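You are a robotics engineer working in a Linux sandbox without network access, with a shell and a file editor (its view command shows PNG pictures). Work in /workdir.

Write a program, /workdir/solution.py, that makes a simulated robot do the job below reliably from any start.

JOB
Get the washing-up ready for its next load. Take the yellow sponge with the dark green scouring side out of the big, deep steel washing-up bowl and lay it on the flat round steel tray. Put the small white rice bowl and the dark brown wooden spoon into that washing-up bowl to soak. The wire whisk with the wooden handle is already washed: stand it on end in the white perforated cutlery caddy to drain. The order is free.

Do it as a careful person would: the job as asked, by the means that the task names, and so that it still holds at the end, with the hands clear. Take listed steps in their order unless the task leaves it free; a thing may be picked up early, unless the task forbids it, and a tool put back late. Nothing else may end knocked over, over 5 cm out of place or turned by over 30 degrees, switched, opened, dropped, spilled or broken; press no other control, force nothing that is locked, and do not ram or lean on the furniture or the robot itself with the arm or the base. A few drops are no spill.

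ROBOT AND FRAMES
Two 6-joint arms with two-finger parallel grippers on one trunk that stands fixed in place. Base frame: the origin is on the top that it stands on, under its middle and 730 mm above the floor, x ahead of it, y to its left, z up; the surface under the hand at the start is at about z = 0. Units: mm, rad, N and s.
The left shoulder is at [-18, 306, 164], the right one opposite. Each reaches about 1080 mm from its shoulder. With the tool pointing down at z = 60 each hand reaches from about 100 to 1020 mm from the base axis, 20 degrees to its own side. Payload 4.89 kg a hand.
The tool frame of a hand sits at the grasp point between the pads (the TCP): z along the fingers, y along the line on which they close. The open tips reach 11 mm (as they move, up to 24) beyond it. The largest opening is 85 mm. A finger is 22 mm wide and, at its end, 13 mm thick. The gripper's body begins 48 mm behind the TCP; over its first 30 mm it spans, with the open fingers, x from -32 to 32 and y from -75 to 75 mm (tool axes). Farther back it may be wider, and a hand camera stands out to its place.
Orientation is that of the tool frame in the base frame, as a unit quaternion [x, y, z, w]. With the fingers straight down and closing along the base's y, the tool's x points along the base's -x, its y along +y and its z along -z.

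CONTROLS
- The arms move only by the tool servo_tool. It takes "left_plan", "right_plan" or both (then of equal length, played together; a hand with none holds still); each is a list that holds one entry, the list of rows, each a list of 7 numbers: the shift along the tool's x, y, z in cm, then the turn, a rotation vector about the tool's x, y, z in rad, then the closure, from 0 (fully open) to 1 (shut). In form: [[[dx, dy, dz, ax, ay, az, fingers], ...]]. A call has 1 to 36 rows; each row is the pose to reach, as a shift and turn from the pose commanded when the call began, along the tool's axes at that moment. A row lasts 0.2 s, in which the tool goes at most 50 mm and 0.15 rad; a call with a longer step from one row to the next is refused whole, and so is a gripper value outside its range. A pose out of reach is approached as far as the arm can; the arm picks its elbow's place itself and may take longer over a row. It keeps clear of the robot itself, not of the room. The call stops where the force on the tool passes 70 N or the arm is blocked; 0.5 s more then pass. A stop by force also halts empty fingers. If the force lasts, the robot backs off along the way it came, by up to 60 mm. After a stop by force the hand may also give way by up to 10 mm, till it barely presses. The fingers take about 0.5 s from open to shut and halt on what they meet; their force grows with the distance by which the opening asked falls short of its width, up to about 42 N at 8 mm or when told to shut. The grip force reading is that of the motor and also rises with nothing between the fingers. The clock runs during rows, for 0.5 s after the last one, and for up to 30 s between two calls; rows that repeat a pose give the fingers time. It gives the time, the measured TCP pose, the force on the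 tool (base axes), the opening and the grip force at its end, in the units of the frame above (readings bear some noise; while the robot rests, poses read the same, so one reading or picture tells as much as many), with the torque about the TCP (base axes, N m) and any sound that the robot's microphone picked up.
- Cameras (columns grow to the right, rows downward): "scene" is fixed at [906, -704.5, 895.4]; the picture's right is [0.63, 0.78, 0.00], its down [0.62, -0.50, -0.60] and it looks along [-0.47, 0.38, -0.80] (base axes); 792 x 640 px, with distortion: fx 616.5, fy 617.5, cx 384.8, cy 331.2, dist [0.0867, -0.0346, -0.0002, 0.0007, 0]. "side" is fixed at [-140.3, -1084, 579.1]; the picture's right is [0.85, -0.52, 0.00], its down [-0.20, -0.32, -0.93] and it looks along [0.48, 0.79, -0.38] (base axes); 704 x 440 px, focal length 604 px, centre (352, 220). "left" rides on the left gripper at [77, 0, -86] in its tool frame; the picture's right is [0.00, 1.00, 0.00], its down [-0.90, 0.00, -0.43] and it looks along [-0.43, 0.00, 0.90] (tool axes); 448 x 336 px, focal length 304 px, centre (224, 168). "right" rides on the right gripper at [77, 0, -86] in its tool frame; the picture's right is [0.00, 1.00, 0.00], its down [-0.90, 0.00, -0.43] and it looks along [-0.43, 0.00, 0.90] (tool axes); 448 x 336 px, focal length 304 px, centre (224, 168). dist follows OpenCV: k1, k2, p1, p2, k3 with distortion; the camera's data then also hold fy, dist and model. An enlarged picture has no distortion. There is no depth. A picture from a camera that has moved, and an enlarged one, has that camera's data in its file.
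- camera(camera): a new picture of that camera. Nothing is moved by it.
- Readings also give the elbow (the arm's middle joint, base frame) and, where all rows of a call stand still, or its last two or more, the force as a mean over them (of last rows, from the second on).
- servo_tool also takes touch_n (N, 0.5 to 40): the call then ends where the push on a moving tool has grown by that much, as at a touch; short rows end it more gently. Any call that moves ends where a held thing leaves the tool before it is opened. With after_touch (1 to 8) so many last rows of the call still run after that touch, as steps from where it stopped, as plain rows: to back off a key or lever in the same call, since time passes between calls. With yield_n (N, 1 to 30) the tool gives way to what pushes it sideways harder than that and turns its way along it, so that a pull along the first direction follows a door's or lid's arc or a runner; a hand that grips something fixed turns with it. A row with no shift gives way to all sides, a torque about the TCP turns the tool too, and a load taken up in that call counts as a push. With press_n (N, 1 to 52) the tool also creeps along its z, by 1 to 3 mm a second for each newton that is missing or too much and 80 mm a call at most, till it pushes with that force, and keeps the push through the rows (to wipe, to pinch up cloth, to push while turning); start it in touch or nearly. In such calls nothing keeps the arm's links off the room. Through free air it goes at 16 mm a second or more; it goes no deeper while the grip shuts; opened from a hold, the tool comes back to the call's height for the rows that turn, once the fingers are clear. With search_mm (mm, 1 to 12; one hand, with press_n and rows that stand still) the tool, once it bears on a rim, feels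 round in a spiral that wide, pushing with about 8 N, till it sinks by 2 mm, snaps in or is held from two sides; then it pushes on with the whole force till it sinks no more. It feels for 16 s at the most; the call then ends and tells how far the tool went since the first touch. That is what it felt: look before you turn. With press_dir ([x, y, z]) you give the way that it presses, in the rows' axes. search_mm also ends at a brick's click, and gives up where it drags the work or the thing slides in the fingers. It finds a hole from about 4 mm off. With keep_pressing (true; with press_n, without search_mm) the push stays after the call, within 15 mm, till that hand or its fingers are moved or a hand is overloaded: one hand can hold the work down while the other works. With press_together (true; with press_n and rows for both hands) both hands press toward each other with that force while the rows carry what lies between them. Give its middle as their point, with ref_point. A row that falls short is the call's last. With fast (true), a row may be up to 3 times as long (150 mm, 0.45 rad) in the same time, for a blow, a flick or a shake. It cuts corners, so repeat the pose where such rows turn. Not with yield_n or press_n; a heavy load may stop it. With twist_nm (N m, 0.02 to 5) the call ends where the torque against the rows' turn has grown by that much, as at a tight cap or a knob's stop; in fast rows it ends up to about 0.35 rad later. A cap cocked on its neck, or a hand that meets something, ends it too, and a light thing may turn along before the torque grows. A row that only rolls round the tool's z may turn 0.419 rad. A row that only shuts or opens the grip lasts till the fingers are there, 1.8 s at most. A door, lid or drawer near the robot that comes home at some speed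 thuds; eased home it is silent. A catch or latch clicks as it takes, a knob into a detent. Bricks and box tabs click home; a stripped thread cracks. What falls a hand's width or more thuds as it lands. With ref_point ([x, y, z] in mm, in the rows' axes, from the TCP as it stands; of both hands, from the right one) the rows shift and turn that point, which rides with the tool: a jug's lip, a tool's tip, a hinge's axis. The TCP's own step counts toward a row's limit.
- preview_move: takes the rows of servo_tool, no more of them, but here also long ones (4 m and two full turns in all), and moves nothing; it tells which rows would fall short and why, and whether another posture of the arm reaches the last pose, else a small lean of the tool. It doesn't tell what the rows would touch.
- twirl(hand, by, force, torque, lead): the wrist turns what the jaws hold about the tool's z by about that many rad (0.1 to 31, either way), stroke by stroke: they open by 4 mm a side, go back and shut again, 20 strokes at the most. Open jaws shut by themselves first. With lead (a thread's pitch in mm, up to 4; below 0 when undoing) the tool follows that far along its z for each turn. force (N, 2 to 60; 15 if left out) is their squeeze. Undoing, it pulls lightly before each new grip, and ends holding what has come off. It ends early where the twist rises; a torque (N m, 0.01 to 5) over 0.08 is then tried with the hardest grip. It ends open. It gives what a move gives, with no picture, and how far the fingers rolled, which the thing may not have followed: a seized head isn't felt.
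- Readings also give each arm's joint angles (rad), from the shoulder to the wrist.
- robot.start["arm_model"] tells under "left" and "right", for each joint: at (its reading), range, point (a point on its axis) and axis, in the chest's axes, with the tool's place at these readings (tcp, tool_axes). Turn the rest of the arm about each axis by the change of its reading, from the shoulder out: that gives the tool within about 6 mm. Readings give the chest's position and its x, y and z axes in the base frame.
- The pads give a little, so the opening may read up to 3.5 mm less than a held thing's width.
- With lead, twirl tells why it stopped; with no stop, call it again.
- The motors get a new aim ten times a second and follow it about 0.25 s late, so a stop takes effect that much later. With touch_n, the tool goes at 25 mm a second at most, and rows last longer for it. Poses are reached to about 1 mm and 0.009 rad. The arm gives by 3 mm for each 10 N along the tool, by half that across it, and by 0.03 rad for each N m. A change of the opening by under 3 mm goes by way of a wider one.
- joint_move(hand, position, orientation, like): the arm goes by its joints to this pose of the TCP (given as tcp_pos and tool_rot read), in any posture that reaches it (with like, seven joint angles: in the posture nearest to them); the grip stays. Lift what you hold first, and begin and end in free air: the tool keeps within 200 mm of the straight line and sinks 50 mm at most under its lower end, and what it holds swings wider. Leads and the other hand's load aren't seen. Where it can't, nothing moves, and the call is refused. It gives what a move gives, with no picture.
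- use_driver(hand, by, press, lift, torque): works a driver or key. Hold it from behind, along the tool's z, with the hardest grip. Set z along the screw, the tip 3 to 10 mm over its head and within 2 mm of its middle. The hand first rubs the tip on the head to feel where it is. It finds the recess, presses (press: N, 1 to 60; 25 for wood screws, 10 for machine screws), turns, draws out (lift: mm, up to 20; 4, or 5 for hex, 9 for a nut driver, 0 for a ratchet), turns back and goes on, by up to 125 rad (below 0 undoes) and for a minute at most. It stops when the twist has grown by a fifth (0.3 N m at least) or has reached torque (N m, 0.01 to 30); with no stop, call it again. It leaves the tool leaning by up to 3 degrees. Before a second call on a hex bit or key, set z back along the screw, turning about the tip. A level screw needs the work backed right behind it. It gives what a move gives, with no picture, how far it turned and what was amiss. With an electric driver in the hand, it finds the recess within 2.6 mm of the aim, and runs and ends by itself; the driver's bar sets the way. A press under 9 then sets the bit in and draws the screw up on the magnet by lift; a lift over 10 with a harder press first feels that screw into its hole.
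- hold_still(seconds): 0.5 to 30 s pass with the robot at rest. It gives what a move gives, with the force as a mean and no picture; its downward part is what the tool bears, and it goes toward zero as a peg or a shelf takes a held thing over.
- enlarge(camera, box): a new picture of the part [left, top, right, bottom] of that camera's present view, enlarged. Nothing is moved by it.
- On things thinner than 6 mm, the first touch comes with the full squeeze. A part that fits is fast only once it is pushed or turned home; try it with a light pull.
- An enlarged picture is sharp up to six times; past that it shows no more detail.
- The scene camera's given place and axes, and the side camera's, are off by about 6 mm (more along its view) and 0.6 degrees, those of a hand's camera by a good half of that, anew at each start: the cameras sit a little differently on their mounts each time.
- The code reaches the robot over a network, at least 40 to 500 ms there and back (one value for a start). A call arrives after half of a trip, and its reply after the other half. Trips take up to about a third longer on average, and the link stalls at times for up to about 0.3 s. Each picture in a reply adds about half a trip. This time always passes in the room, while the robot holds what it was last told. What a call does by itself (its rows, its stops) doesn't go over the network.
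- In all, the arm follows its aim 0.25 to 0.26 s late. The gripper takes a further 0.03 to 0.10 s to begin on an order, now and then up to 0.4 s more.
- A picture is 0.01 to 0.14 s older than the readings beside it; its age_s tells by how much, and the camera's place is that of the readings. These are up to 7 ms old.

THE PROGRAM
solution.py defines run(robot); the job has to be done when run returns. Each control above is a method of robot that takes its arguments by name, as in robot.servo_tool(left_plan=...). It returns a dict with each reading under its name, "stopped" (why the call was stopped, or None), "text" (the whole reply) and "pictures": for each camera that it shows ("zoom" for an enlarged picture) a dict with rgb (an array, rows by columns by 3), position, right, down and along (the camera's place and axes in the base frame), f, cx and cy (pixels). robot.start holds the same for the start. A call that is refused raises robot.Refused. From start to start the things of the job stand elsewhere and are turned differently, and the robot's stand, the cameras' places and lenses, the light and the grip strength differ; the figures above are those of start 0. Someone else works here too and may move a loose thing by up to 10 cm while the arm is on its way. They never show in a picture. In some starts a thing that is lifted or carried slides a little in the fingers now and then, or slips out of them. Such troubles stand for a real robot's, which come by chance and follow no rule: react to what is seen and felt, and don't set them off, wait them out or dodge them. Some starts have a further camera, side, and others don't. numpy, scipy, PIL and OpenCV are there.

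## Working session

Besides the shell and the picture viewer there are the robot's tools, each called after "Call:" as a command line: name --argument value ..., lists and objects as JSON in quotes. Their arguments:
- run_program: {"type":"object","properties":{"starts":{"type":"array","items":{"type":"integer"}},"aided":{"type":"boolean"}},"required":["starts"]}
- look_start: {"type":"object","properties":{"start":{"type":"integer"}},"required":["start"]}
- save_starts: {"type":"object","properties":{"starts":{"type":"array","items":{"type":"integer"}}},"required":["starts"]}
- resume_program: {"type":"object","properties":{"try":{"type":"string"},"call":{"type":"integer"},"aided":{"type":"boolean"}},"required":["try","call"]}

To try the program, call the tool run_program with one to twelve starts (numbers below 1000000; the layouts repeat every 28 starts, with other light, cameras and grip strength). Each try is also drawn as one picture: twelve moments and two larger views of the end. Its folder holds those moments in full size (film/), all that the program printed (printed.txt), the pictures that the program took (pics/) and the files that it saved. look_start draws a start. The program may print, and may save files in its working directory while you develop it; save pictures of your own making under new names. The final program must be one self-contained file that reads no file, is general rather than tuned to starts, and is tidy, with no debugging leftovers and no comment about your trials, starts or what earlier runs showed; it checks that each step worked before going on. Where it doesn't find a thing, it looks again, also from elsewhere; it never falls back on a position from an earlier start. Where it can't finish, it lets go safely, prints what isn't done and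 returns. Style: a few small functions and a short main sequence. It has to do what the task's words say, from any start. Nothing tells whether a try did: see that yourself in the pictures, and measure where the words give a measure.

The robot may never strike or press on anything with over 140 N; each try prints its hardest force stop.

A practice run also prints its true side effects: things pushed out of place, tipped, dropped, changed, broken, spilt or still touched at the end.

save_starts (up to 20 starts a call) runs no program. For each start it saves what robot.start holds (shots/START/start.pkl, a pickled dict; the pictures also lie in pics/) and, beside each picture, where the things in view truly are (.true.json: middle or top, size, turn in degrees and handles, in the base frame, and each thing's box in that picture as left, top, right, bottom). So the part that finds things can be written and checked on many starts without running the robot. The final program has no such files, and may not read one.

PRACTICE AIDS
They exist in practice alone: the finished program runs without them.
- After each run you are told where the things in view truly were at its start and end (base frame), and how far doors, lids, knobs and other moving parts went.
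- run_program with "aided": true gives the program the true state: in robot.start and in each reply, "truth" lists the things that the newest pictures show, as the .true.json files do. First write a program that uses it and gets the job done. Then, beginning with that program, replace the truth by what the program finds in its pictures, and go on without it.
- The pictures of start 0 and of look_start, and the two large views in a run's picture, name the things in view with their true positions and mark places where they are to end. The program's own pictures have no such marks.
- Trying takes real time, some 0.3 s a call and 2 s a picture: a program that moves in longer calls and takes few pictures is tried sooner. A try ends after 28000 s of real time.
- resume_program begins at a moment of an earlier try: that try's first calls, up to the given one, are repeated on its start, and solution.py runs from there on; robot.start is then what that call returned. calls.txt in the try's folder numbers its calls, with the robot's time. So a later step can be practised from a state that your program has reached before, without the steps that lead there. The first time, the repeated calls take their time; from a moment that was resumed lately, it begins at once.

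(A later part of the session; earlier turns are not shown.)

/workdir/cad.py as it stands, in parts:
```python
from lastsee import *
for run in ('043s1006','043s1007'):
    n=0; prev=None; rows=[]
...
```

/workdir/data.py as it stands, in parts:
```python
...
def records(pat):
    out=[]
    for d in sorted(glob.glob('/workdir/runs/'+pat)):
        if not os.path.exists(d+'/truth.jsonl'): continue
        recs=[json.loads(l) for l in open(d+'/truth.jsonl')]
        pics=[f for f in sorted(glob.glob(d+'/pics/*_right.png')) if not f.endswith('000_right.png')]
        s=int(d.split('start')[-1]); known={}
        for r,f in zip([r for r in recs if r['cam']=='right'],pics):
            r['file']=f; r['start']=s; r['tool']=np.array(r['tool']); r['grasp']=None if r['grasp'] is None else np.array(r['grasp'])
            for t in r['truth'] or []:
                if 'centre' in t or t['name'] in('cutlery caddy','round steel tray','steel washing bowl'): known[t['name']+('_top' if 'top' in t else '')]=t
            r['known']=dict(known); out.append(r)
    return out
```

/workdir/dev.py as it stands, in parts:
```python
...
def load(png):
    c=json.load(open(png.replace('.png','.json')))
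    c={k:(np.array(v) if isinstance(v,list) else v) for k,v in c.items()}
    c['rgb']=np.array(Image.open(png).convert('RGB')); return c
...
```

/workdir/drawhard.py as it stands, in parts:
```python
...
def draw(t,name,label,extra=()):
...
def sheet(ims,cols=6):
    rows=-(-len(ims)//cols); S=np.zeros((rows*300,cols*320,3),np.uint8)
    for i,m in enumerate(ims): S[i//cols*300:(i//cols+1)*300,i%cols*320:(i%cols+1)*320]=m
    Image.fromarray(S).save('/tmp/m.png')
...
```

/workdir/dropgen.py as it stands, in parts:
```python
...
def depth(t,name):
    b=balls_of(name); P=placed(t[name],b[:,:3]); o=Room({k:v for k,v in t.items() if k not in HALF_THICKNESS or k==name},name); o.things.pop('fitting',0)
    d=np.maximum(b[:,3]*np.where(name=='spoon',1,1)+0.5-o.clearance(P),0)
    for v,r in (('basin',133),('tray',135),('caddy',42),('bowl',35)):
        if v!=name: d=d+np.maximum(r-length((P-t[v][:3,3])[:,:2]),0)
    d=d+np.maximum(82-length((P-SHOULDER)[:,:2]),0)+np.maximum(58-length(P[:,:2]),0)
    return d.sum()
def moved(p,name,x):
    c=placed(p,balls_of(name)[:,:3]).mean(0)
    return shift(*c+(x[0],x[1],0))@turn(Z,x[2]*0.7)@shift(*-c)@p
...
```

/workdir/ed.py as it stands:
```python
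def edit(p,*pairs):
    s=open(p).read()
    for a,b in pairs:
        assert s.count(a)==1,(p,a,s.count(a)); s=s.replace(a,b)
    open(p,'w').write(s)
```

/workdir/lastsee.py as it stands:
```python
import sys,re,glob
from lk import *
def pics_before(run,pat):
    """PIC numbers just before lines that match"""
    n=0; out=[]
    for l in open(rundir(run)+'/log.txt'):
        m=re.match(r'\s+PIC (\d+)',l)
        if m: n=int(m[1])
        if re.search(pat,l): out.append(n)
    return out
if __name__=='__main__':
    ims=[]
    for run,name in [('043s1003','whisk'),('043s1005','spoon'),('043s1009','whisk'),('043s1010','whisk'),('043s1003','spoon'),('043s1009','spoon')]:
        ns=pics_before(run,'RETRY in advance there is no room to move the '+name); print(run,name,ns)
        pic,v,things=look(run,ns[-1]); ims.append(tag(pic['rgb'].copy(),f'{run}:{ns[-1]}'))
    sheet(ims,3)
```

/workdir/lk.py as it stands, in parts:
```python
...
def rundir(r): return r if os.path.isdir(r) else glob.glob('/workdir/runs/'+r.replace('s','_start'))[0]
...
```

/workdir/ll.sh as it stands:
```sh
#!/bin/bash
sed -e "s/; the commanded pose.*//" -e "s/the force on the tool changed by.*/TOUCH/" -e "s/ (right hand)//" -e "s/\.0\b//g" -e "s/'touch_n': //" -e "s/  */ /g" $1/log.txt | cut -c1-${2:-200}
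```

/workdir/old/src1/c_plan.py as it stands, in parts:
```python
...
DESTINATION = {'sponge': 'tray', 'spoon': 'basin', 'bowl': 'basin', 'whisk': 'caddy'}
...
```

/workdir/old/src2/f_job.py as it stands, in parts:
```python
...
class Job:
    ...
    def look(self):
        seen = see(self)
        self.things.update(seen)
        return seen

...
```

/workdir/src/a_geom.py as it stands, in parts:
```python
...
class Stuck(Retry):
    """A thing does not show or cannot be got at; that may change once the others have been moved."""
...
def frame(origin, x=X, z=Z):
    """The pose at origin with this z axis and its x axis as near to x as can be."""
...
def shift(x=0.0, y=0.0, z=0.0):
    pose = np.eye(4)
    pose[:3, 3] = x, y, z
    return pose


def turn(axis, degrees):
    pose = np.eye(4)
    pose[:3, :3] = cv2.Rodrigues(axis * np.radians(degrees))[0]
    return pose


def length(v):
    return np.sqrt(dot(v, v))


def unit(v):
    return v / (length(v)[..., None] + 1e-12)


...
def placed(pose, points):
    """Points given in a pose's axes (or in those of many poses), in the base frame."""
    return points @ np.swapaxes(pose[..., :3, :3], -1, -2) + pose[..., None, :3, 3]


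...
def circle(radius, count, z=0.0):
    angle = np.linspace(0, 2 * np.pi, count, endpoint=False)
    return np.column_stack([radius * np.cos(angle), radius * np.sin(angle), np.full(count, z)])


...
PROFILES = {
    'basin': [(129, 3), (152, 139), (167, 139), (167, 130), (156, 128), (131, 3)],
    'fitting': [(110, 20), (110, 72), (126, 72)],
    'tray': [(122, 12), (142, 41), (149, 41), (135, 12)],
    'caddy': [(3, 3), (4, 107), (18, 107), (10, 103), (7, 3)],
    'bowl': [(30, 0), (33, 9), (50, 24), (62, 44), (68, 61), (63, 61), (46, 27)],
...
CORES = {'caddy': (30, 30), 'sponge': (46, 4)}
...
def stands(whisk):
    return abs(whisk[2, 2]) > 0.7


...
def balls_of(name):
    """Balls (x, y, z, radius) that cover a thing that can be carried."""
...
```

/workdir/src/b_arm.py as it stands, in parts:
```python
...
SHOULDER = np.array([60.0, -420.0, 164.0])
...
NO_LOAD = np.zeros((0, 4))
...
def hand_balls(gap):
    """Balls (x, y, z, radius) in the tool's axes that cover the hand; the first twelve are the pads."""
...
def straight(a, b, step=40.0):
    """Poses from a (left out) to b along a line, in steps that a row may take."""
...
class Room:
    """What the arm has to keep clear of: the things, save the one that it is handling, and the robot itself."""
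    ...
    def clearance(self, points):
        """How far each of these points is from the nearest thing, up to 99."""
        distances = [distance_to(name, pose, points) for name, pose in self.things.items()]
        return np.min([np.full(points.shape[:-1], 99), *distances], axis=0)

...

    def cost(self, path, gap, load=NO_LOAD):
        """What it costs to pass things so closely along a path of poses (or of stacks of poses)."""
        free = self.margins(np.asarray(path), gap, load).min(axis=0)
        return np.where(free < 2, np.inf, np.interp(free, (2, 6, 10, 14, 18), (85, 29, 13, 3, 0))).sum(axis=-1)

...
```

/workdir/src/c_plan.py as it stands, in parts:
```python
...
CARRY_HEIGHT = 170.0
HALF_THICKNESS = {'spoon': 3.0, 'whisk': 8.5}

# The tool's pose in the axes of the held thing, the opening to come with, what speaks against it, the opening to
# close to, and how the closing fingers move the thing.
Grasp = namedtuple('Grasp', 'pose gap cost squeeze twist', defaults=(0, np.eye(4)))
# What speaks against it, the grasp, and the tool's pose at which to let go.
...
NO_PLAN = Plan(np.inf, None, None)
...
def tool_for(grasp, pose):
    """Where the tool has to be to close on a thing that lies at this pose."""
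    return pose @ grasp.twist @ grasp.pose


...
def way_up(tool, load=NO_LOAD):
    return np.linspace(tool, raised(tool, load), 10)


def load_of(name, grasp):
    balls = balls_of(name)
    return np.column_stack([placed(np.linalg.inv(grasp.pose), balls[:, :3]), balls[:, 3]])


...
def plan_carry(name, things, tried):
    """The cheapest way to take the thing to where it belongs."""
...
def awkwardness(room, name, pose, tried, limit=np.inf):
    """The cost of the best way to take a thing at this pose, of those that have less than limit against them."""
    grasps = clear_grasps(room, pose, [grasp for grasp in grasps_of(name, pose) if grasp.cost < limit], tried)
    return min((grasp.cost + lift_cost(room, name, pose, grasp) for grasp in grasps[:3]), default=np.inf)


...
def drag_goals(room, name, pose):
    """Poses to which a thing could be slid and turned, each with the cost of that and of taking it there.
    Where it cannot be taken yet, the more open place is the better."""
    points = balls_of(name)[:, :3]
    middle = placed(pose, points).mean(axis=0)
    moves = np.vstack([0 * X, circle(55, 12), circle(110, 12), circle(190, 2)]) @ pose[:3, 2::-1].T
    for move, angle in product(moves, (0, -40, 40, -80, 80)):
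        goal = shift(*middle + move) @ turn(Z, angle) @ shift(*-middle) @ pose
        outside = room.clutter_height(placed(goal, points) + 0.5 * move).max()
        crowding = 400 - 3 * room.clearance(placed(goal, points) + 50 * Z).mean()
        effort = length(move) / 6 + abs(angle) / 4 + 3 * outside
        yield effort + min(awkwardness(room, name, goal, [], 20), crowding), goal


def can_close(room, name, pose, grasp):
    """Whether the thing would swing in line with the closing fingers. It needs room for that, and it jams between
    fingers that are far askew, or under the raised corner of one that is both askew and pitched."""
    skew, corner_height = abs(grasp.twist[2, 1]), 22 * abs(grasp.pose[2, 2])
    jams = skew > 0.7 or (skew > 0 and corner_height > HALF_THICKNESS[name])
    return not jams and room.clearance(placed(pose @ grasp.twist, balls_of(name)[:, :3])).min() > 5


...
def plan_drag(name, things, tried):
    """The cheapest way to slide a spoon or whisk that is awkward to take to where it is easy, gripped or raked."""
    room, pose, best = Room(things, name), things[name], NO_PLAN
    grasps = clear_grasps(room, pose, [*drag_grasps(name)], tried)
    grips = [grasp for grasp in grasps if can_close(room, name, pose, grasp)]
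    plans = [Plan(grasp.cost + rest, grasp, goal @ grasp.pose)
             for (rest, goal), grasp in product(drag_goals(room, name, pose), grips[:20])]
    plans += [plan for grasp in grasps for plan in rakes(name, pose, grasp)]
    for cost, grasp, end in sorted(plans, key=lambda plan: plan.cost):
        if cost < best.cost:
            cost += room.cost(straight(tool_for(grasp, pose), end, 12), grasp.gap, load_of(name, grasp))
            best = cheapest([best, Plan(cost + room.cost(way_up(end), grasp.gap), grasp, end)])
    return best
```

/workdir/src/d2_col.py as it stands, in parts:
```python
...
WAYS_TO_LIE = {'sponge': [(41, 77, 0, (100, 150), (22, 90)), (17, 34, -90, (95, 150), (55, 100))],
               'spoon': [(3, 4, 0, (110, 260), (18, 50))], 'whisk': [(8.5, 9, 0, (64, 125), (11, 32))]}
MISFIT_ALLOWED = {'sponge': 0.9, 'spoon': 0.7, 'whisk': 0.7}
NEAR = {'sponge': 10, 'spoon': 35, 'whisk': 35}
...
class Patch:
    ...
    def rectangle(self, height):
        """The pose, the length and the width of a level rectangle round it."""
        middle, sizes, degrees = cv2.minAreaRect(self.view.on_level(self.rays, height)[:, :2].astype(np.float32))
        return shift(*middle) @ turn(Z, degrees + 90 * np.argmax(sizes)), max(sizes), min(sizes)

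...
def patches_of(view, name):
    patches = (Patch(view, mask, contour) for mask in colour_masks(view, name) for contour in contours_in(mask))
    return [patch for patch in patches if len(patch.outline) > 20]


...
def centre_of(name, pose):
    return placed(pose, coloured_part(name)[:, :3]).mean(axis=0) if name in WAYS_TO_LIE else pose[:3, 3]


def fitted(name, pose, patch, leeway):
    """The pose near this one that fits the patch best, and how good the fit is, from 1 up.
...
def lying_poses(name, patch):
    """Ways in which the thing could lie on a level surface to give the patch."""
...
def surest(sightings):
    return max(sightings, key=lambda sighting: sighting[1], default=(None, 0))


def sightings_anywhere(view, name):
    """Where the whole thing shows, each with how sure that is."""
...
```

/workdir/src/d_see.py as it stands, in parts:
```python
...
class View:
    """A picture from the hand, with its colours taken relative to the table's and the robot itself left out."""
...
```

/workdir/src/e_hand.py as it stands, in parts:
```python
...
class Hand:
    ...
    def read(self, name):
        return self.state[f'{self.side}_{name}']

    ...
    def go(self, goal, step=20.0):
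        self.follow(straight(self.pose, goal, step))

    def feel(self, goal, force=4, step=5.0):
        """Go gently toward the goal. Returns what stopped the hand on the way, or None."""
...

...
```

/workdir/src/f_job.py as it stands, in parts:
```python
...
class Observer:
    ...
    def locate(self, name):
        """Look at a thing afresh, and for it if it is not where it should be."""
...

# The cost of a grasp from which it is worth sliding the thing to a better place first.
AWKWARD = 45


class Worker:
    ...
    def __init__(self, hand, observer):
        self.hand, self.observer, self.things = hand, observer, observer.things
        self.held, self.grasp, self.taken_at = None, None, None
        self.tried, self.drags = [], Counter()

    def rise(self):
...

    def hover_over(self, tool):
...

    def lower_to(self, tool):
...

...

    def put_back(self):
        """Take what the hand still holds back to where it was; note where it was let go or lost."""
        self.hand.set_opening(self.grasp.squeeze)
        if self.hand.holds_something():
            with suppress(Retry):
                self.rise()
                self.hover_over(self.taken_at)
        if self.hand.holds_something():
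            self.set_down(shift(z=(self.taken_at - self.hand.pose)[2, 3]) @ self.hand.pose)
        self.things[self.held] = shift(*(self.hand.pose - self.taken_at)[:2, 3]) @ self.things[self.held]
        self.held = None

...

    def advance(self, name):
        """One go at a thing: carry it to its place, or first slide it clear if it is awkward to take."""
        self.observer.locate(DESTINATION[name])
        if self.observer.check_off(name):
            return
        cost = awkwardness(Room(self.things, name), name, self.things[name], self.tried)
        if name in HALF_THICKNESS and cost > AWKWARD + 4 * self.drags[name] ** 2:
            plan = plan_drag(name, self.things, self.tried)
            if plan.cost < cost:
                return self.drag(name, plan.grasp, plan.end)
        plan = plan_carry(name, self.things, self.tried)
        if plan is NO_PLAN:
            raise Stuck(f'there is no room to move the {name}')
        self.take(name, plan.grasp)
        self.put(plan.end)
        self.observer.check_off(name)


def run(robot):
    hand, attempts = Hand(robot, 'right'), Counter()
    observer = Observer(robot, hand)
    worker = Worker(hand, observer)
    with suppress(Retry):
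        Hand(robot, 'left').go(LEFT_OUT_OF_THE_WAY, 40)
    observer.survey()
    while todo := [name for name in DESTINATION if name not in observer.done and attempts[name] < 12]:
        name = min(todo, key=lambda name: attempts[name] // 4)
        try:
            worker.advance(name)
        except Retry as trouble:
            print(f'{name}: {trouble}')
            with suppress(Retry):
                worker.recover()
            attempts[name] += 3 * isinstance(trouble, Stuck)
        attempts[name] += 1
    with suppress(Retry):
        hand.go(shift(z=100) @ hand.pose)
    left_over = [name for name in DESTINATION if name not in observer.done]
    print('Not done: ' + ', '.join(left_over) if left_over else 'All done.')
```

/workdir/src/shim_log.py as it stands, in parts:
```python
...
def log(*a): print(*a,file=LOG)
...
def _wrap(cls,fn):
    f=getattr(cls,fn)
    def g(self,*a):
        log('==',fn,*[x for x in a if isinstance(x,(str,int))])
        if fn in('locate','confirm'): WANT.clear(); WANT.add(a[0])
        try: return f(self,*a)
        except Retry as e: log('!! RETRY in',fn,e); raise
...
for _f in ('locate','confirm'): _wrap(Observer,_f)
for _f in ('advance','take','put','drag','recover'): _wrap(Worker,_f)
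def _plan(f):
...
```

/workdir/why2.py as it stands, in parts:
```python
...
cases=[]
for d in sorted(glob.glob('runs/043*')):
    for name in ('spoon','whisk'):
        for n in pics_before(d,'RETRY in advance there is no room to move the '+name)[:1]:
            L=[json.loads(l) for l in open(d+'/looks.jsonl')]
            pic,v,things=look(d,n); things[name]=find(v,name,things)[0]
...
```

```bash
cd /workdir && export OMP_NUM_THREADS=1 OPENBLAS_NUM_THREADS=1 && cat > dropeval.py <<'E'
from dropgen import *
def settle(t,name):
    for _ in range(60):
        if depth(t,name)==0: break
        t[name]=min((moved(t[name],name,v) for v in np.vstack([2*np.eye(3),-2*np.eye(3)])),key=lambda p:depth({**t,name:p},name))
def outcome(t,name,g,end):
    """where the stick ends: gripped -> as planned; pushed -> quasi-static push by the finger"""
    if g.squeeze<g.gap: t[name]=end@np.linalg.inv(g.pose); return
    b=balls_of(name); start=tool_for(g,t[name]); pads=hand_balls(g.gap)[:12]; L=PROFILES[name][-1][1]; zc=L*(0.55 if name=='spoon' else 0.33); rho2=(L*0.27)**2
    for tool in straight(start,end,1.5):
        F=placed(tool,pads[:,:3]); P=placed(t[name],b[:,:3]); D=P[:,None]-F; d=length(D)-b[:,3:]-6.5
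        i,j=np.unravel_index(d.argmin(),d.shape)
        if d[i,j]<0:
            ax=t[name][:3,2]; lat=np.cross(Z,ax); n=unit(D[i,j]*(1,1,0)); n=n if i in(0,len(b)-1) else lat*np.sign(n@lat)
            r=b[i,2]-zc; nl=n@lat; k=-d[i,j]/(1+(r*nl)**2/rho2); c=placed(t[name],np.array([[0,0,zc]]))[0]
            t[name]=shift(*c+k*n)@turn(Z,np.degrees(k*r*nl/rho2))@shift(*-c)@t[name]
    settle(t,name)
def solve(case):
    k,(s,name,t,a)=case; t=dict(t); out=f'{k} L{s} {name}:'; tried=[]; t0=time.time()
    if name=='spoon' and not np.isfinite(a):
        t['bowl']=shift(*t['basin'][:2,3],5)@shift(0,-18)
    for attempt in range(6):
        cost=awkwardness(Room(t,name),name,t[name],[])
        if cost>45+4*attempt**2:
            c2,g2,end=plan_drag(name,t,tried); out+=f" [{cost:.0f} {'-' if g2 is None else 'grip' if g2.squeeze<g2.gap else 'rake' if g2.gap else 'poke'} {c2:.0f}]"
            if c2<cost: tried.append(tool_for(g2,t[name])); outcome(t,name,g2,end); continue
        break
    cost,g,pl=plan_carry(name,t,[])
    return k,g is not None,out+(' NONE' if g is None else f' c{cost:.0f}')+f' {time.time()-t0:.0f}s'
if __name__=='__main__':
    from multiprocessing import Pool
    R=pickle.load(open('drops.pkl','rb'))
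    ks=[int(a) for a in sys.argv[1:]] or [k for k,r in enumerate(R) if not np.isfinite(r[3])]
    with Pool(2) as p: res=list(p.imap(solve,[(k,R[k]) for k in ks]))
    open('/tmp/eval.txt','w').write('\n'.join(r[2] for r in res)+'\n')
    print(len(res),'failed:',*[k for k,ok,_ in res if not ok])
E
time python3 dropeval.py; grep NONE /tmp/eval.txt; cat drawhard.py | head -30
```

```text
Still running in the background as job /tmp/bash_jobs.1000/edef1bcc4523 (pid 7757).
```

```bash
cat /tmp/bash_jobs.1000/edef1bcc4523/stdout /tmp/bash_jobs.1000/edef1bcc4523/stderr; cp /tmp/eval.txt /workdir/old/eval_v10.txt
```

```text
73 failed: 21 75 99 100 144 166 171 175 182 191 240 245 256 291 294 323 354 356 357 360 386 437 439
21 L1 spoon: [inf - inf] NONE 27s
75 L4 whisk: [inf - inf] NONE 8s
99 L6 spoon: [inf - inf] NONE 18s
100 L6 spoon: [inf - inf] NONE 16s
144 L9 spoon: [inf - inf] NONE 19s
166 L10 spoon: [inf - inf] NONE 19s
171 L10 whisk: [inf - inf] NONE 5s
175 L10 whisk: [inf - inf] NONE 6s
182 L11 spoon: [inf - inf] NONE 18s
191 L11 whisk: [inf - inf] NONE 5s
240 L15 spoon: [inf - inf] NONE 25s
245 L15 spoon: [inf - inf] NONE 21s
256 L16 spoon: [inf - inf] NONE 22s
291 L18 spoon: [inf - inf] NONE 17s
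294 L18 spoon: [inf - inf] NONE 17s
323 L20 spoon: [inf - inf] NONE 18s
354 L22 spoon: [inf - inf] NONE 26s
356 L22 spoon: [inf - inf] NONE 24s
357 L22 spoon: [inf grip 531] [inf grip 561] [inf grip 591] [inf grip 621] [inf grip 651] [inf grip 681] NONE 145s
360 L22 whisk: [inf - inf] NONE 8s
386 L24 spoon: [inf - inf] NONE 19s
437 L27 spoon: [inf - inf] NONE 22s
439 L27 spoon: [inf grip 521] [inf grip 551] [inf grip 581] [inf grip 611] [inf grip 641] [inf grip 671] NONE 132s
from plantest import *
import pickle,cv2
from PIL import Image
def draw(t,name,label,extra=()):
    im=np.full((300,320,3),255,np.uint8); f=lambda p:(int((p[0]+150)/3),int((150-p[1])/3))
    for n,r in (('basin',167),('basin',131),('tray',149),('tray',135),('bowl',67),('cup',45)): cv2.circle(im,f(t[n][:3,3]),int(r/3),(90,90,90),1)
    cv2.polylines(im,[np.array([f(p) for p in placed(t['caddy'],np.array([[41,41,0],[41,-41,0],[-41,-41,0],[-41,41,0.]]))])],True,(0,0,255),1)
    cv2.circle(im,f(SHOULDER),25,(0,0,0),-1); cv2.circle(im,f((0,0)),17,(0,0,0),-1)
    for n in ('spoon','whisk'):
        b=balls_of(n)
        for p,r in zip(placed(t[n],b[:,:3]),b[:,3]): cv2.circle(im,f(p),max(1,int(r/3)),(255,0,0) if n==name else (150,150,0),-1)
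    for p in extra: cv2.circle(im,f(p),2,(0,160,0),-1)
    cv2.putText(im,label,(2,12),0,.45,(255,0,255),1); cv2.rectangle(im,(0,0),(319,299),(0,0,0)); return im
def sheet(ims,cols=6):
    rows=-(-len(ims)//cols); S=np.zeros((rows*300,cols*320,3),np.uint8)
    for i,m in enumerate(ims): S[i//cols*300:(i//cols+1)*300,i%cols*320:(i%cols+1)*320]=m
    Image.fromarray(S).save('/tmp/m.png')
if __name__=='__main__':
    R=pickle.load(open('hard.pkl','rb')); H=[(k,x) for k,x in enumerate(R) if x[3]==0]
    sheet([draw(x[1],x[0][1],f'{k} {x[0]} {x[2]:.0f}') for k,x in H[:30]])

real	12m25.834s
user	22m59.831s
sys	0m1.726s
```

```bash
cd /workdir && export OMP_NUM_THREADS=1 OPENBLAS_NUM_THREADS=1 && cat > dropshow.py <<'E'
from drawhard import *
R=pickle.load(open('drops.pkl','rb'))
ims=[]
for k in map(int,sys.argv[1:]):
    s,name,t,a=R[k]; t=dict(t)
    if name=='spoon': t['bowl']=shift(*t['basin'][:2,3],5)
    ims.append(draw(t,name,f'{k} {name}'))
sheet(ims,6)
E
python3 dropshow.py 21 75 99 100 144 166 171 175 182 191 240 245 256 291 294 323 354 356 357 360 386 437 439
```

```text
(no output)
```

View /tmp/m.png

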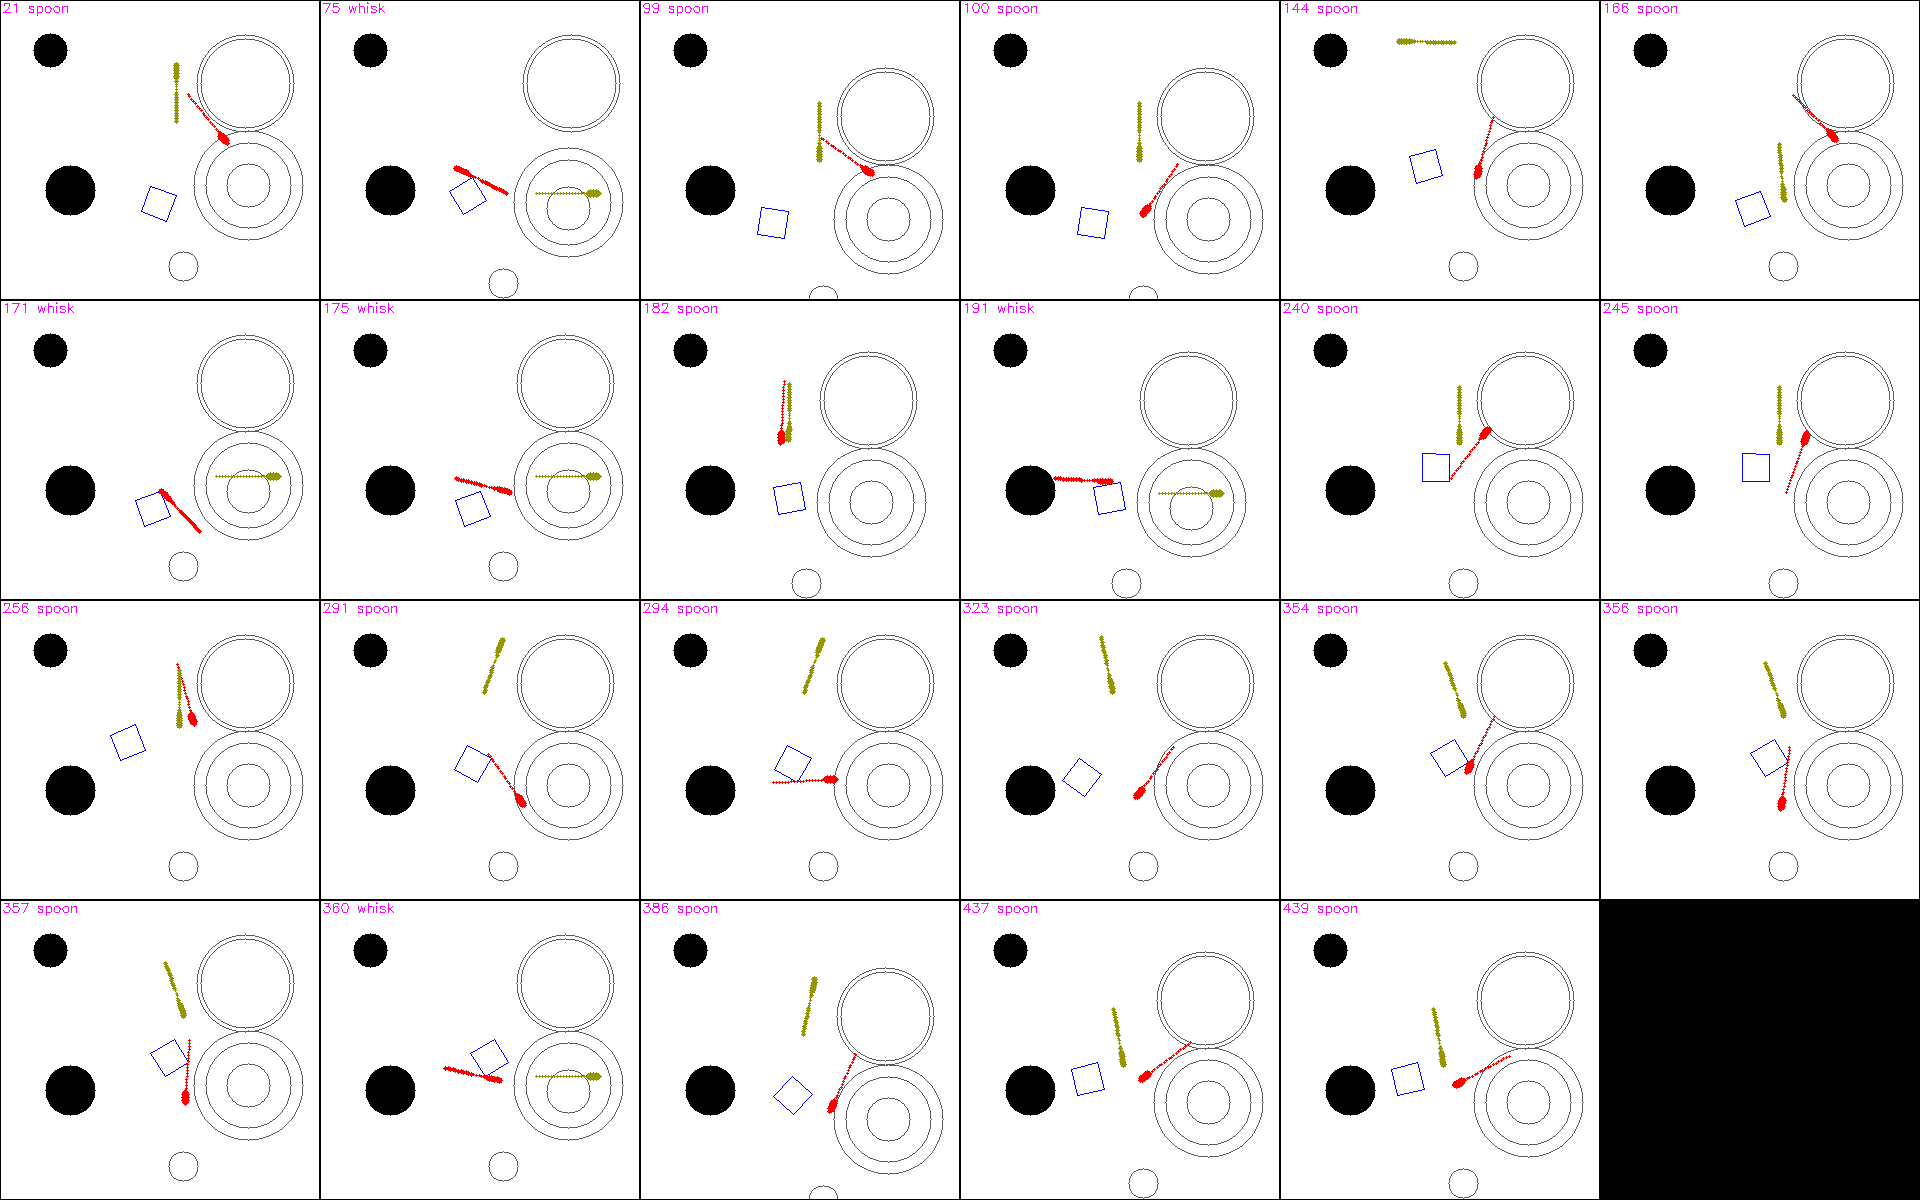

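```bash
cd /workdir && export OMP_NUM_THREADS=1 OPENBLAS_NUM_THREADS=1 && python3 - <<'E'
from ed import edit
edit('src/b_arm.py',('''    def cost(self, path, gap, load=NO_LOAD):
        """What it costs to pass things so closely along a path of poses (or of stacks of poses)."""
        free = self.margins(np.asarray(path), gap, load).min(axis=0)
''','''    def cost(self, path, gap, load=NO_LOAD, sliding=False):
        """What it costs to pass things so closely along a path of poses (or of stacks of poses).
        What slides may keep touching what it touches at first."""
        margins = self.margins(np.asarray(path), gap, load)
        free = margins.min(axis=0) + sliding * np.clip(5 - margins[0], 0, 20)
'''))
edit('src/c_plan.py',('''    jams = skew > 0.7 or (skew > 0 and corner_height > HALF_THICKNESS[name])
    return not jams and room.clearance(placed(pose @ grasp.twist, balls_of(name)[:, :3])).min() > 5
''','''    has_room = room.clearance(placed(pose @ grasp.twist, balls_of(name)[:, :3])).min() > 5
    return skew == 0 or (skew < 0.7 and corner_height <= HALF_THICKNESS[name] and has_room)
'''),('''            cost += room.cost(straight(tool_for(grasp, pose), end, 12), grasp.gap, load_of(name, grasp))
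''','''            start = tool_for(grasp, pose)
            cost += room.cost([start, *straight(start, end, 12)], grasp.gap, load_of(name, grasp), sliding=True)
'''))
E
H="21 75 99 100 144 166 171 175 182 191 240 245 256 291 294 323 354 356 357 360 386 437 439"
time python3 dropeval.py $H; cut -c1-150 /tmp/eval.txt
```

```text
23 failed: 21 75 99 100 144 166 171 175 182 191 240 245 291 294 323 354 356 357 360 386 437 439
21 L1 spoon: [inf - inf] NONE 20s
75 L4 whisk: [inf - inf] NONE 6s
99 L6 spoon: [inf grip 617] [inf grip 647] [inf grip 657] [inf grip 677] [inf grip 687] [inf grip 707] NONE 178s
100 L6 spoon: [inf - inf] NONE 23s
144 L9 spoon: [inf - inf] NONE 23s
166 L10 spoon: [inf - inf] NONE 25s
171 L10 whisk: [inf - inf] NONE 8s
175 L10 whisk: [inf - inf] NONE 8s
182 L11 spoon: [inf - inf] NONE 27s
191 L11 whisk: [inf - inf] NONE 6s
240 L15 spoon: [inf rake 674] [inf - inf] NONE 54s
245 L15 spoon: [inf - inf] NONE 20s
256 L16 spoon: [inf grip 301] [133 grip 69] c258 51s
291 L18 spoon: [inf - inf] NONE 26s
294 L18 spoon: [inf - inf] NONE 17s
323 L20 spoon: [inf - inf] NONE 19s
354 L22 spoon: [inf - inf] NONE 18s
356 L22 spoon: [inf - inf] NONE 18s
357 L22 spoon: [inf grip 495] [inf grip 525] [inf grip 555] [inf grip 585] [inf grip 615] [inf grip 645] NONE 120s
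360 L22 whisk: [inf - inf] NONE 6s
386 L24 spoon: [inf - inf] NONE 19s
437 L27 spoon: [inf - inf] NONE 21s
439 L27 spoon: [inf grip 521] [inf grip 551] [inf grip 581] [inf grip 611] [inf grip 641] [inf grip 671] NONE 141s
real	7m50.361s
user	14m5.325s
sys	0m0.470s
```

```bash
cd /workdir && export OMP_NUM_THREADS=1 OPENBLAS_NUM_THREADS=1 && cat >> src/c_plan.py <<'E'


NUDGE = 32.0
# From how far off its middle and at what height the shut fingertips push a vessel along from within.
INNER_WALLS = {'basin': (133, 105), 'tray': (114, 18), 'caddy': (20, 70)}


def wall_of(name, pose):
    """Points on the outside of a vessel."""
    radius, z = np.transpose(PROFILES[name])
    rings = [circle(r + max(CORES.get(name, [0])), 90, h) for r, h in np.linspace((radius[1], z[1]), (radius[-1], z[-1]), 8)]
    return placed(pose, np.vstack(rings))


def plan_nudge(name, things, vessels):
    """Which of these vessels to push a little, and which way, to make most room over a thing."""
    column = placed(things[name], balls_of(name)[:, :3]) + np.arange(10, 140, 30)[:, None, None] * Z
    best = Room(things, name).clearance(column).mean() + 2, None, None
    for vessel, way in product(vessels, circle(1, 12)):
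        moved = {**things, vessel: shift(*NUDGE * way) @ things[vessel]}
        wall = wall_of(vessel, moved[vessel])
        others = Room({other: pose for other, pose in things.items() if other in (*RIMS_, name)}, vessel)
        if others.clearance(wall).min() > 5 and length((wall - SHOULDER)[:, :2]).min() > 120:
            best = max(best, (Room(moved, name).clearance(column).mean(), vessel, way), key=lambda option: option[0])
    return best[1:]
RIMS_=('basin','tray','caddy','jug','cup')
E
python3 - <<'E'
from ed import edit
edit('dropeval.py',("""    for attempt in range(6):
        cost=awkwardness(Room(t,name),name,t[name],[])
        if cost>45+4*attempt**2:
""","""    left=set(INNER_WALLS); n=0
    for attempt in range(8):
        cost=awkwardness(Room(t,name),name,t[name],[])
        if cost>45+4*n**2:
"""),("""            if c2<cost: tried.append(tool_for(g2,t[name])); outcome(t,name,g2,end); continue
""","""            if c2<min(cost,400): tried.append(tool_for(g2,t[name])); outcome(t,name,g2,end); n+=1; continue
            if cost==np.inf:
                v,way=plan_nudge(name,t,left)
                if v: left.remove(v); t[v]=shift(*NUDGE*way)@t[v]; out+=f' N:{v}'; continue
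                if name=='spoon' and 'whisk' in t: del t['whisk']; out+=' -whisk'; continue
                if c2<cost: tried.append(tool_for(g2,t[name])); outcome(t,name,g2,end); n+=1; continue
"""))
E
H="21 75 99 100 144 166 171 175 182 191 240 245 256 291 294 323 354 356 357 360 386 437 439"
time python3 dropeval.py $H; cut -c1-170 /tmp/eval.txt
```

```text
Still running in the background as job /tmp/bash_jobs.1000/44793fe4a6ca (pid 8017).
```

```bash
cat /tmp/bash_jobs.1000/44793fe4a6ca/stdout /tmp/bash_jobs.1000/44793fe4a6ca/stderr
```

```text
23 failed: 357
21 L1 spoon: [inf - inf] N:tray [177 grip 154] c259 63s
75 L4 whisk: [inf - inf] N:caddy [inf grip 78] c40 17s
99 L6 spoon: [inf grip 617] N:tray [115 grip 186] c369 73s
100 L6 spoon: [inf - inf] N:basin [inf rake 212] c285 61s
144 L9 spoon: [inf - inf] N:basin [183 grip 161] c255 63s
166 L10 spoon: [inf - inf] N:tray [inf grip 108] c251 68s
171 L10 whisk: [inf - inf] N:caddy [inf - inf] N:basin [inf grip 201] c43 27s
175 L10 whisk: [inf - inf] N:caddy [inf grip 87] c48 16s
182 L11 spoon: [inf - inf] -whisk c252 31s
191 L11 whisk: [inf - inf] N:caddy [inf rake 211] [inf grip 50] c57 27s
240 L15 spoon: [inf rake 674] N:caddy [inf grip 237] c275 60s
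245 L15 spoon: [inf - inf] N:basin [110 grip 150] c364 59s
256 L16 spoon: [inf grip 301] [133 grip 69] c258 77s
291 L18 spoon: [inf - inf] N:basin [inf - inf] N:caddy [125 grip 51] c265 93s
294 L18 spoon: [inf - inf] N:caddy [inf rake 167] [235 grip 26] c251 82s
323 L20 spoon: [inf - inf] N:basin [inf grip 117] c276 60s
354 L22 spoon: [inf - inf] N:basin [164 grip 480] c451 64s
356 L22 spoon: [inf - inf] N:caddy [inf - inf] N:basin [inf grip 122] c255 82s
357 L22 spoon: [inf grip 495] N:caddy [inf grip 305] [inf grip 335] [inf grip 365] [inf grip 395] [inf grip 425] N:basin [inf grip 372] [inf grip 393] NONE 172s
360 L22 whisk: [inf - inf] N:caddy [inf grip 139] c84 16s
386 L24 spoon: [inf - inf] N:basin [inf rake 194] c266 49s
437 L27 spoon: [inf - inf] N:basin [inf grip 126] c266 38s
439 L27 spoon: [inf grip 521] N:basin [inf grip 112] c254 39s

real	11m14.467s
user	22m1.779s
sys	0m1.827s
```

```bash
cd /workdir && export OMP_NUM_THREADS=1 OPENBLAS_NUM_THREADS=1 && python3 - <<'E'
from ed import edit
s=open('src/c_plan.py').read(); s=s[:s.index('\n\nNUDGE = 32.0')]
s+='''

def nudges(vessel, pose):
    """Ways to push a vessel along from within, as its new pose and the shut hand's way in, out and back."""
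    radius, height = INNER_WALLS[vessel]
    for heading, spin in product(range(0, 360, 30), range(0, 360, 90)):
        there, tool = pose @ turn(Z, heading), frame((radius, 0, height), X, -Z) @ turn(Z, spin)
        yield shift(*NUDGE * there[:3, 0]) @ pose, [there @ shift(x=out) @ tool for out in (-14, NUDGE, NUDGE - 14)]


def plan_nudge(name, things, vessels):
    """The vessel that is most in the way of a thing, and the hand's way to push it aside."""
    column = placed(things[name], balls_of(name)[:, :3]) + np.arange(10, 140, 30)[:, None, None] * Z
    room, options = Room(things, name), []
    for vessel in vessels:
        others = Room({other: pose for other, pose in things.items() if other not in DESTINATION}, vessel)
        wall = np.vstack([circle(radius + max(CORES.get(vessel, [0])), 90, z) for radius, z in PROFILES[vessel]])
        for pose, way in nudges(vessel, things[vessel]):
            after, outline = Room({**things, vessel: pose}, name), placed(pose, wall)
            gain = (after.clearance(column) - room.clearance(column)).mean()
            if gain > 2 and others.clearance(outline).min() > 5 and length((outline - SHOULDER)[:, :2]).min() > 130:
                options.append((gain - (room.cost(way_up(way[0]), 0) + after.cost(way_up(way[2]), 0)) / 80, vessel, way))
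    merit, vessel, way = max(options, key=lambda option: option[0], default=(0, None, None))
    if merit <= 0:
        raise Stuck(f'there is no room to move the {name}')
    return vessel, way
'''
open('src/c_plan.py','w').write(s)
edit('src/c_plan.py',("HALF_THICKNESS = {'spoon': 3.0, 'whisk': 8.5}\n","""HALF_THICKNESS = {'spoon': 3.0, 'whisk': 8.5}
# How far a vessel may be pushed aside, and how far off its middle and how high the shut hand meets its inner wall.
NUDGE = 29.0
INNER_WALLS = {'basin': (137, 142), 'tray': (115, 44), 'caddy': (22, 101)}
"""),("    for move, angle in product(moves, (0, -40, 40, -80, 80)):\n","    for move, angle in list(product(moves, (0, -40, 40, -80, 80)))[1:]:\n"))
edit('src/f_job.py',("""# The cost of a grasp from which it is worth sliding the thing to a better place first.
AWKWARD = 45
""","""# The cost of a grasp from which it is worth sliding the thing to a better place first, and of a slide that is no use.
AWKWARD, HOPELESS = 45, 400
"""),("self.tried, self.drags = [], Counter()","self.tried, self.drags, self.unmoved = [], Counter(), list(INNER_WALLS)"),
("""    def put_back(self):
""",'''    def make_room(self, name):
        """Push a vessel a little away from a thing that cannot be got at; each only once, to keep it near its place."""
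        for vessel in self.unmoved:
            self.observer.locate(vessel)
        vessel, (start, end, clear) = plan_nudge(name, self.things, self.unmoved)
        self.grasp, self.hand.opening = Grasp(np.eye(4), 0, 0), 0
        self.hover_over(start)
        self.lower_to(start)
        self.unmoved.remove(vessel)
        self.hand.feel(end, 35, 2)
        self.hand.go(self.hand.pose @ np.linalg.inv(end) @ clear)
        self.rise()
        self.observer.locate(vessel)

    def put_back(self):
'''),("    def advance(self, name):\n","    def advance(self, name, last_resort):\n"),
("            if plan.cost < cost:\n","            if plan.cost < min(cost, HOPELESS):\n"),
("""        if plan is NO_PLAN:
            raise Stuck""","""        if plan is NO_PLAN and last_resort:
            return self.make_room(name)
        if plan is NO_PLAN:
            raise Stuck"""),
("attempts[name] < 12","attempts[name] < 16"),("worker.advance(name)","worker.advance(name, last_resort=attempts[name] >= 4)"))
edit('dropeval.py',("""                v,way=plan_nudge(name,t,left)
                if v: left.remove(v); t[v]=shift(*NUDGE*way)@t[v]; out+=f' N:{v}'; continue
                if name=='spoon' and 'whisk' in t: del t['whisk']; out+=' -whisk'; continue
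                if c2<cost: tried.append(tool_for(g2,t[name])); outcome(t,name,g2,end); n+=1; continue
""","""                if name=='spoon' and not stands(t['whisk']): t['whisk']=t['caddy']; out+=' -whisk'; continue
                try: v,way=plan_nudge(name,t,sorted(left))
                except Stuck: break
                left.remove(v); t[v]=shift(*(way[2]-way[0])[:3,3])@t[v]; out+=f' N:{v}'; continue
"""),("range(8)","range(10)"))
edit('src/shim_log.py',("def g(self,*a):","def g(self,*a,**k):"),("try: return f(self,*a)","try: return f(self,*a,**k)"),("'drag','recover')","'drag','recover','make_room')"))
E
cat > longs.py <<'E'
from lastsee import *
out=[]
for d in sorted(glob.glob('runs/038*')+glob.glob('runs/043*')):
    n=0; want=False
    for l in open(d+'/log.txt'):
        m=re.match(r'\s+PIC (\d+)',l)
        if m: n=int(m[1])
        m=re.search(r'see spoon (\S+)',l)
        if m and n>7 and float(m[1])>=1:
            pic,v,things=look(d,n)
            best=surest((p.rectangle(4)[1],fitted('spoon',g,p,(30,30,.05,.05,.05,20))[1]) for p in patches_of(v,'spoon') for g in lying_poses('spoon',p))
            if best[1]>=1: out.append((d[-8:],n,round(best[0]),round(v.eye[2]),round(best[1],1),round(v.eye[2]-(v.eye[2]-4)*200/best[0])))
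h=np.array([o[-1] for o in out]); print(len(out),np.percentile(h,[0,5,25,50,75,95,100])); print([o for o in out if o[-1]>13])
E
time python3 longs.py
```

```text
235 [-357.  -110.3  -11.     0.     3.    12.    66. ]
[('_start38', 25, 205, 449, np.float64(2.0), 14), ('tart1000', 74, 211, 449, np.float64(1.5), 27), ('tart1002', 57, 217, 441, np.float64(1.3), 39), ('tart1003', 30, 206, 339, np.float64(2.4), 14), ('tart1003', 56, 236, 408, np.float64(1.5), 66), ('tart1003', 61, 213, 314, np.float64(1.0), 23), ('tart1005', 17, 209, 318, np.float64(1.2), 18), ('tart1005', 44, 207, 320, np.float64(1.4), 14), ('tart1010', 25, 206, 321, np.float64(1.1), 14)]
real	1m24.023s
user	1m19.281s
sys	0m1.398s
```

```bash
cd /workdir && export OMP_NUM_THREADS=1 OPENBLAS_NUM_THREADS=1 && python3 - <<'E'
from ed import edit
edit('src/d2_col.py',("""               'spoon': [(3, 4, 0, (110, 260), (18, 50))], 'whisk': [(8.5, 9, 0, (64, 125), (11, 32))]}
""","""               'spoon': [(3, 4, 0, (110, 260), (18, 50)), *((z, z, 0, (193, 207), (18, 50)) for z in (30, 50, 70))],
               'whisk': [(8.5, 9, 0, (64, 125), (11, 32))]}
"""))
E
cat > raisedtest.py <<'E'
from lastsee import *
for run,first in (('043s1009',44),('043s1001',26),('043s1007',64),('043s1006',20),('043s1010',50),('043s1005',15)):
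    N=len(open(rundir(run)+'/looks.jsonl').readlines()); out=[]
    for n in range(first,min(N,first+30)+1):
        pic,v,things=look(run,n); p,s=surest(sightings_anywhere(v,'spoon'))
        if s>=1: out.append(f'{n}:{centre_of("spoon",p).round().astype(int).tolist()}:{s:.1f}')
    print(run,*out[:8])
d='runs/042_start1018/pics/'
for f in ('074','076','105','107','109','112','114','116'):
    v=View(load(d+f+'_right.png'),np.zeros(3),85); p,s=surest(sightings_anywhere(v,'spoon'))
    print(f,p is not None and centre_of('spoon',p).round(),round(s,1),[(round(q.rectangle(40)[1]),round(q.rectangle(40)[2])) for q in patches_of(v,'spoon') if q.rectangle(40)[1]>150][:4])
E
time python3 raisedtest.py
```

```text
043s1009
043s1001 26:[421, -250, 3]:3.2
043s1007
043s1006 26:[551, -301, 50]:2.0
043s1010 52:[536, -380, 50]:1.7 53:[526, -373, 50]:1.2 54:[522, -370, 50]:1.1 56:[533, -375, 70]:1.6 58:[524, -371, 50]:1.6 59:[536, -383, 50]:3.3
043s1005 17:[498, -248, 30]:1.6 44:[497, -249, 3]:1.4
074 False 0 []
076 [ 514. -248.    3.] 1.0 [(207, 124), (180, 27), (178, 24), (174, 17)]
105 False 0 []
107 False 0 [(206, 114), (179, 10), (176, 7), (173, 6)]
109 False 0 [(206, 97), (189, 10), (187, 7), (184, 6)]
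112 False 0 [(217, 33), (209, 9), (205, 7), (172, 5)]
114 False 0 [(184, 23), (181, 9), (176, 7)]
116 False 0 [(190, 148)]
real	0m38.631s
user	0m34.654s
sys	0m0.551s
```

```bash
cd /workdir && export OMP_NUM_THREADS=1 OPENBLAS_NUM_THREADS=1 && python3 - <<'E'
from lastsee import *
for run in ('043s1009','043s1001','043s1007'):
    print(run,pics_before(run,'DROP spoon'),pics_before(run,'== locate spoon')[-4:])
E
./ll.sh runs/043_start1009 | grep -n "DROP spoon" | tail -1
```

```text
043s1009 [15, 39, 43] [36, 40, 44, 72]
043s1001 [15, 27] [21, 24, 51, 80]
043s1007 [15, 22, 47] [48, 52, 58, 87]
323:** DROP spoon 0.45 [481.5, -191.5, 213.6]
```

```bash
cd /workdir && export OMP_NUM_THREADS=1 OPENBLAS_NUM_THREADS=1 && python3 lk.py 043s1009:45:spoon 043s1009:47:spoon 043s1001:52:spoon 043s1007:60:spoon
```

```text
(no output)
```

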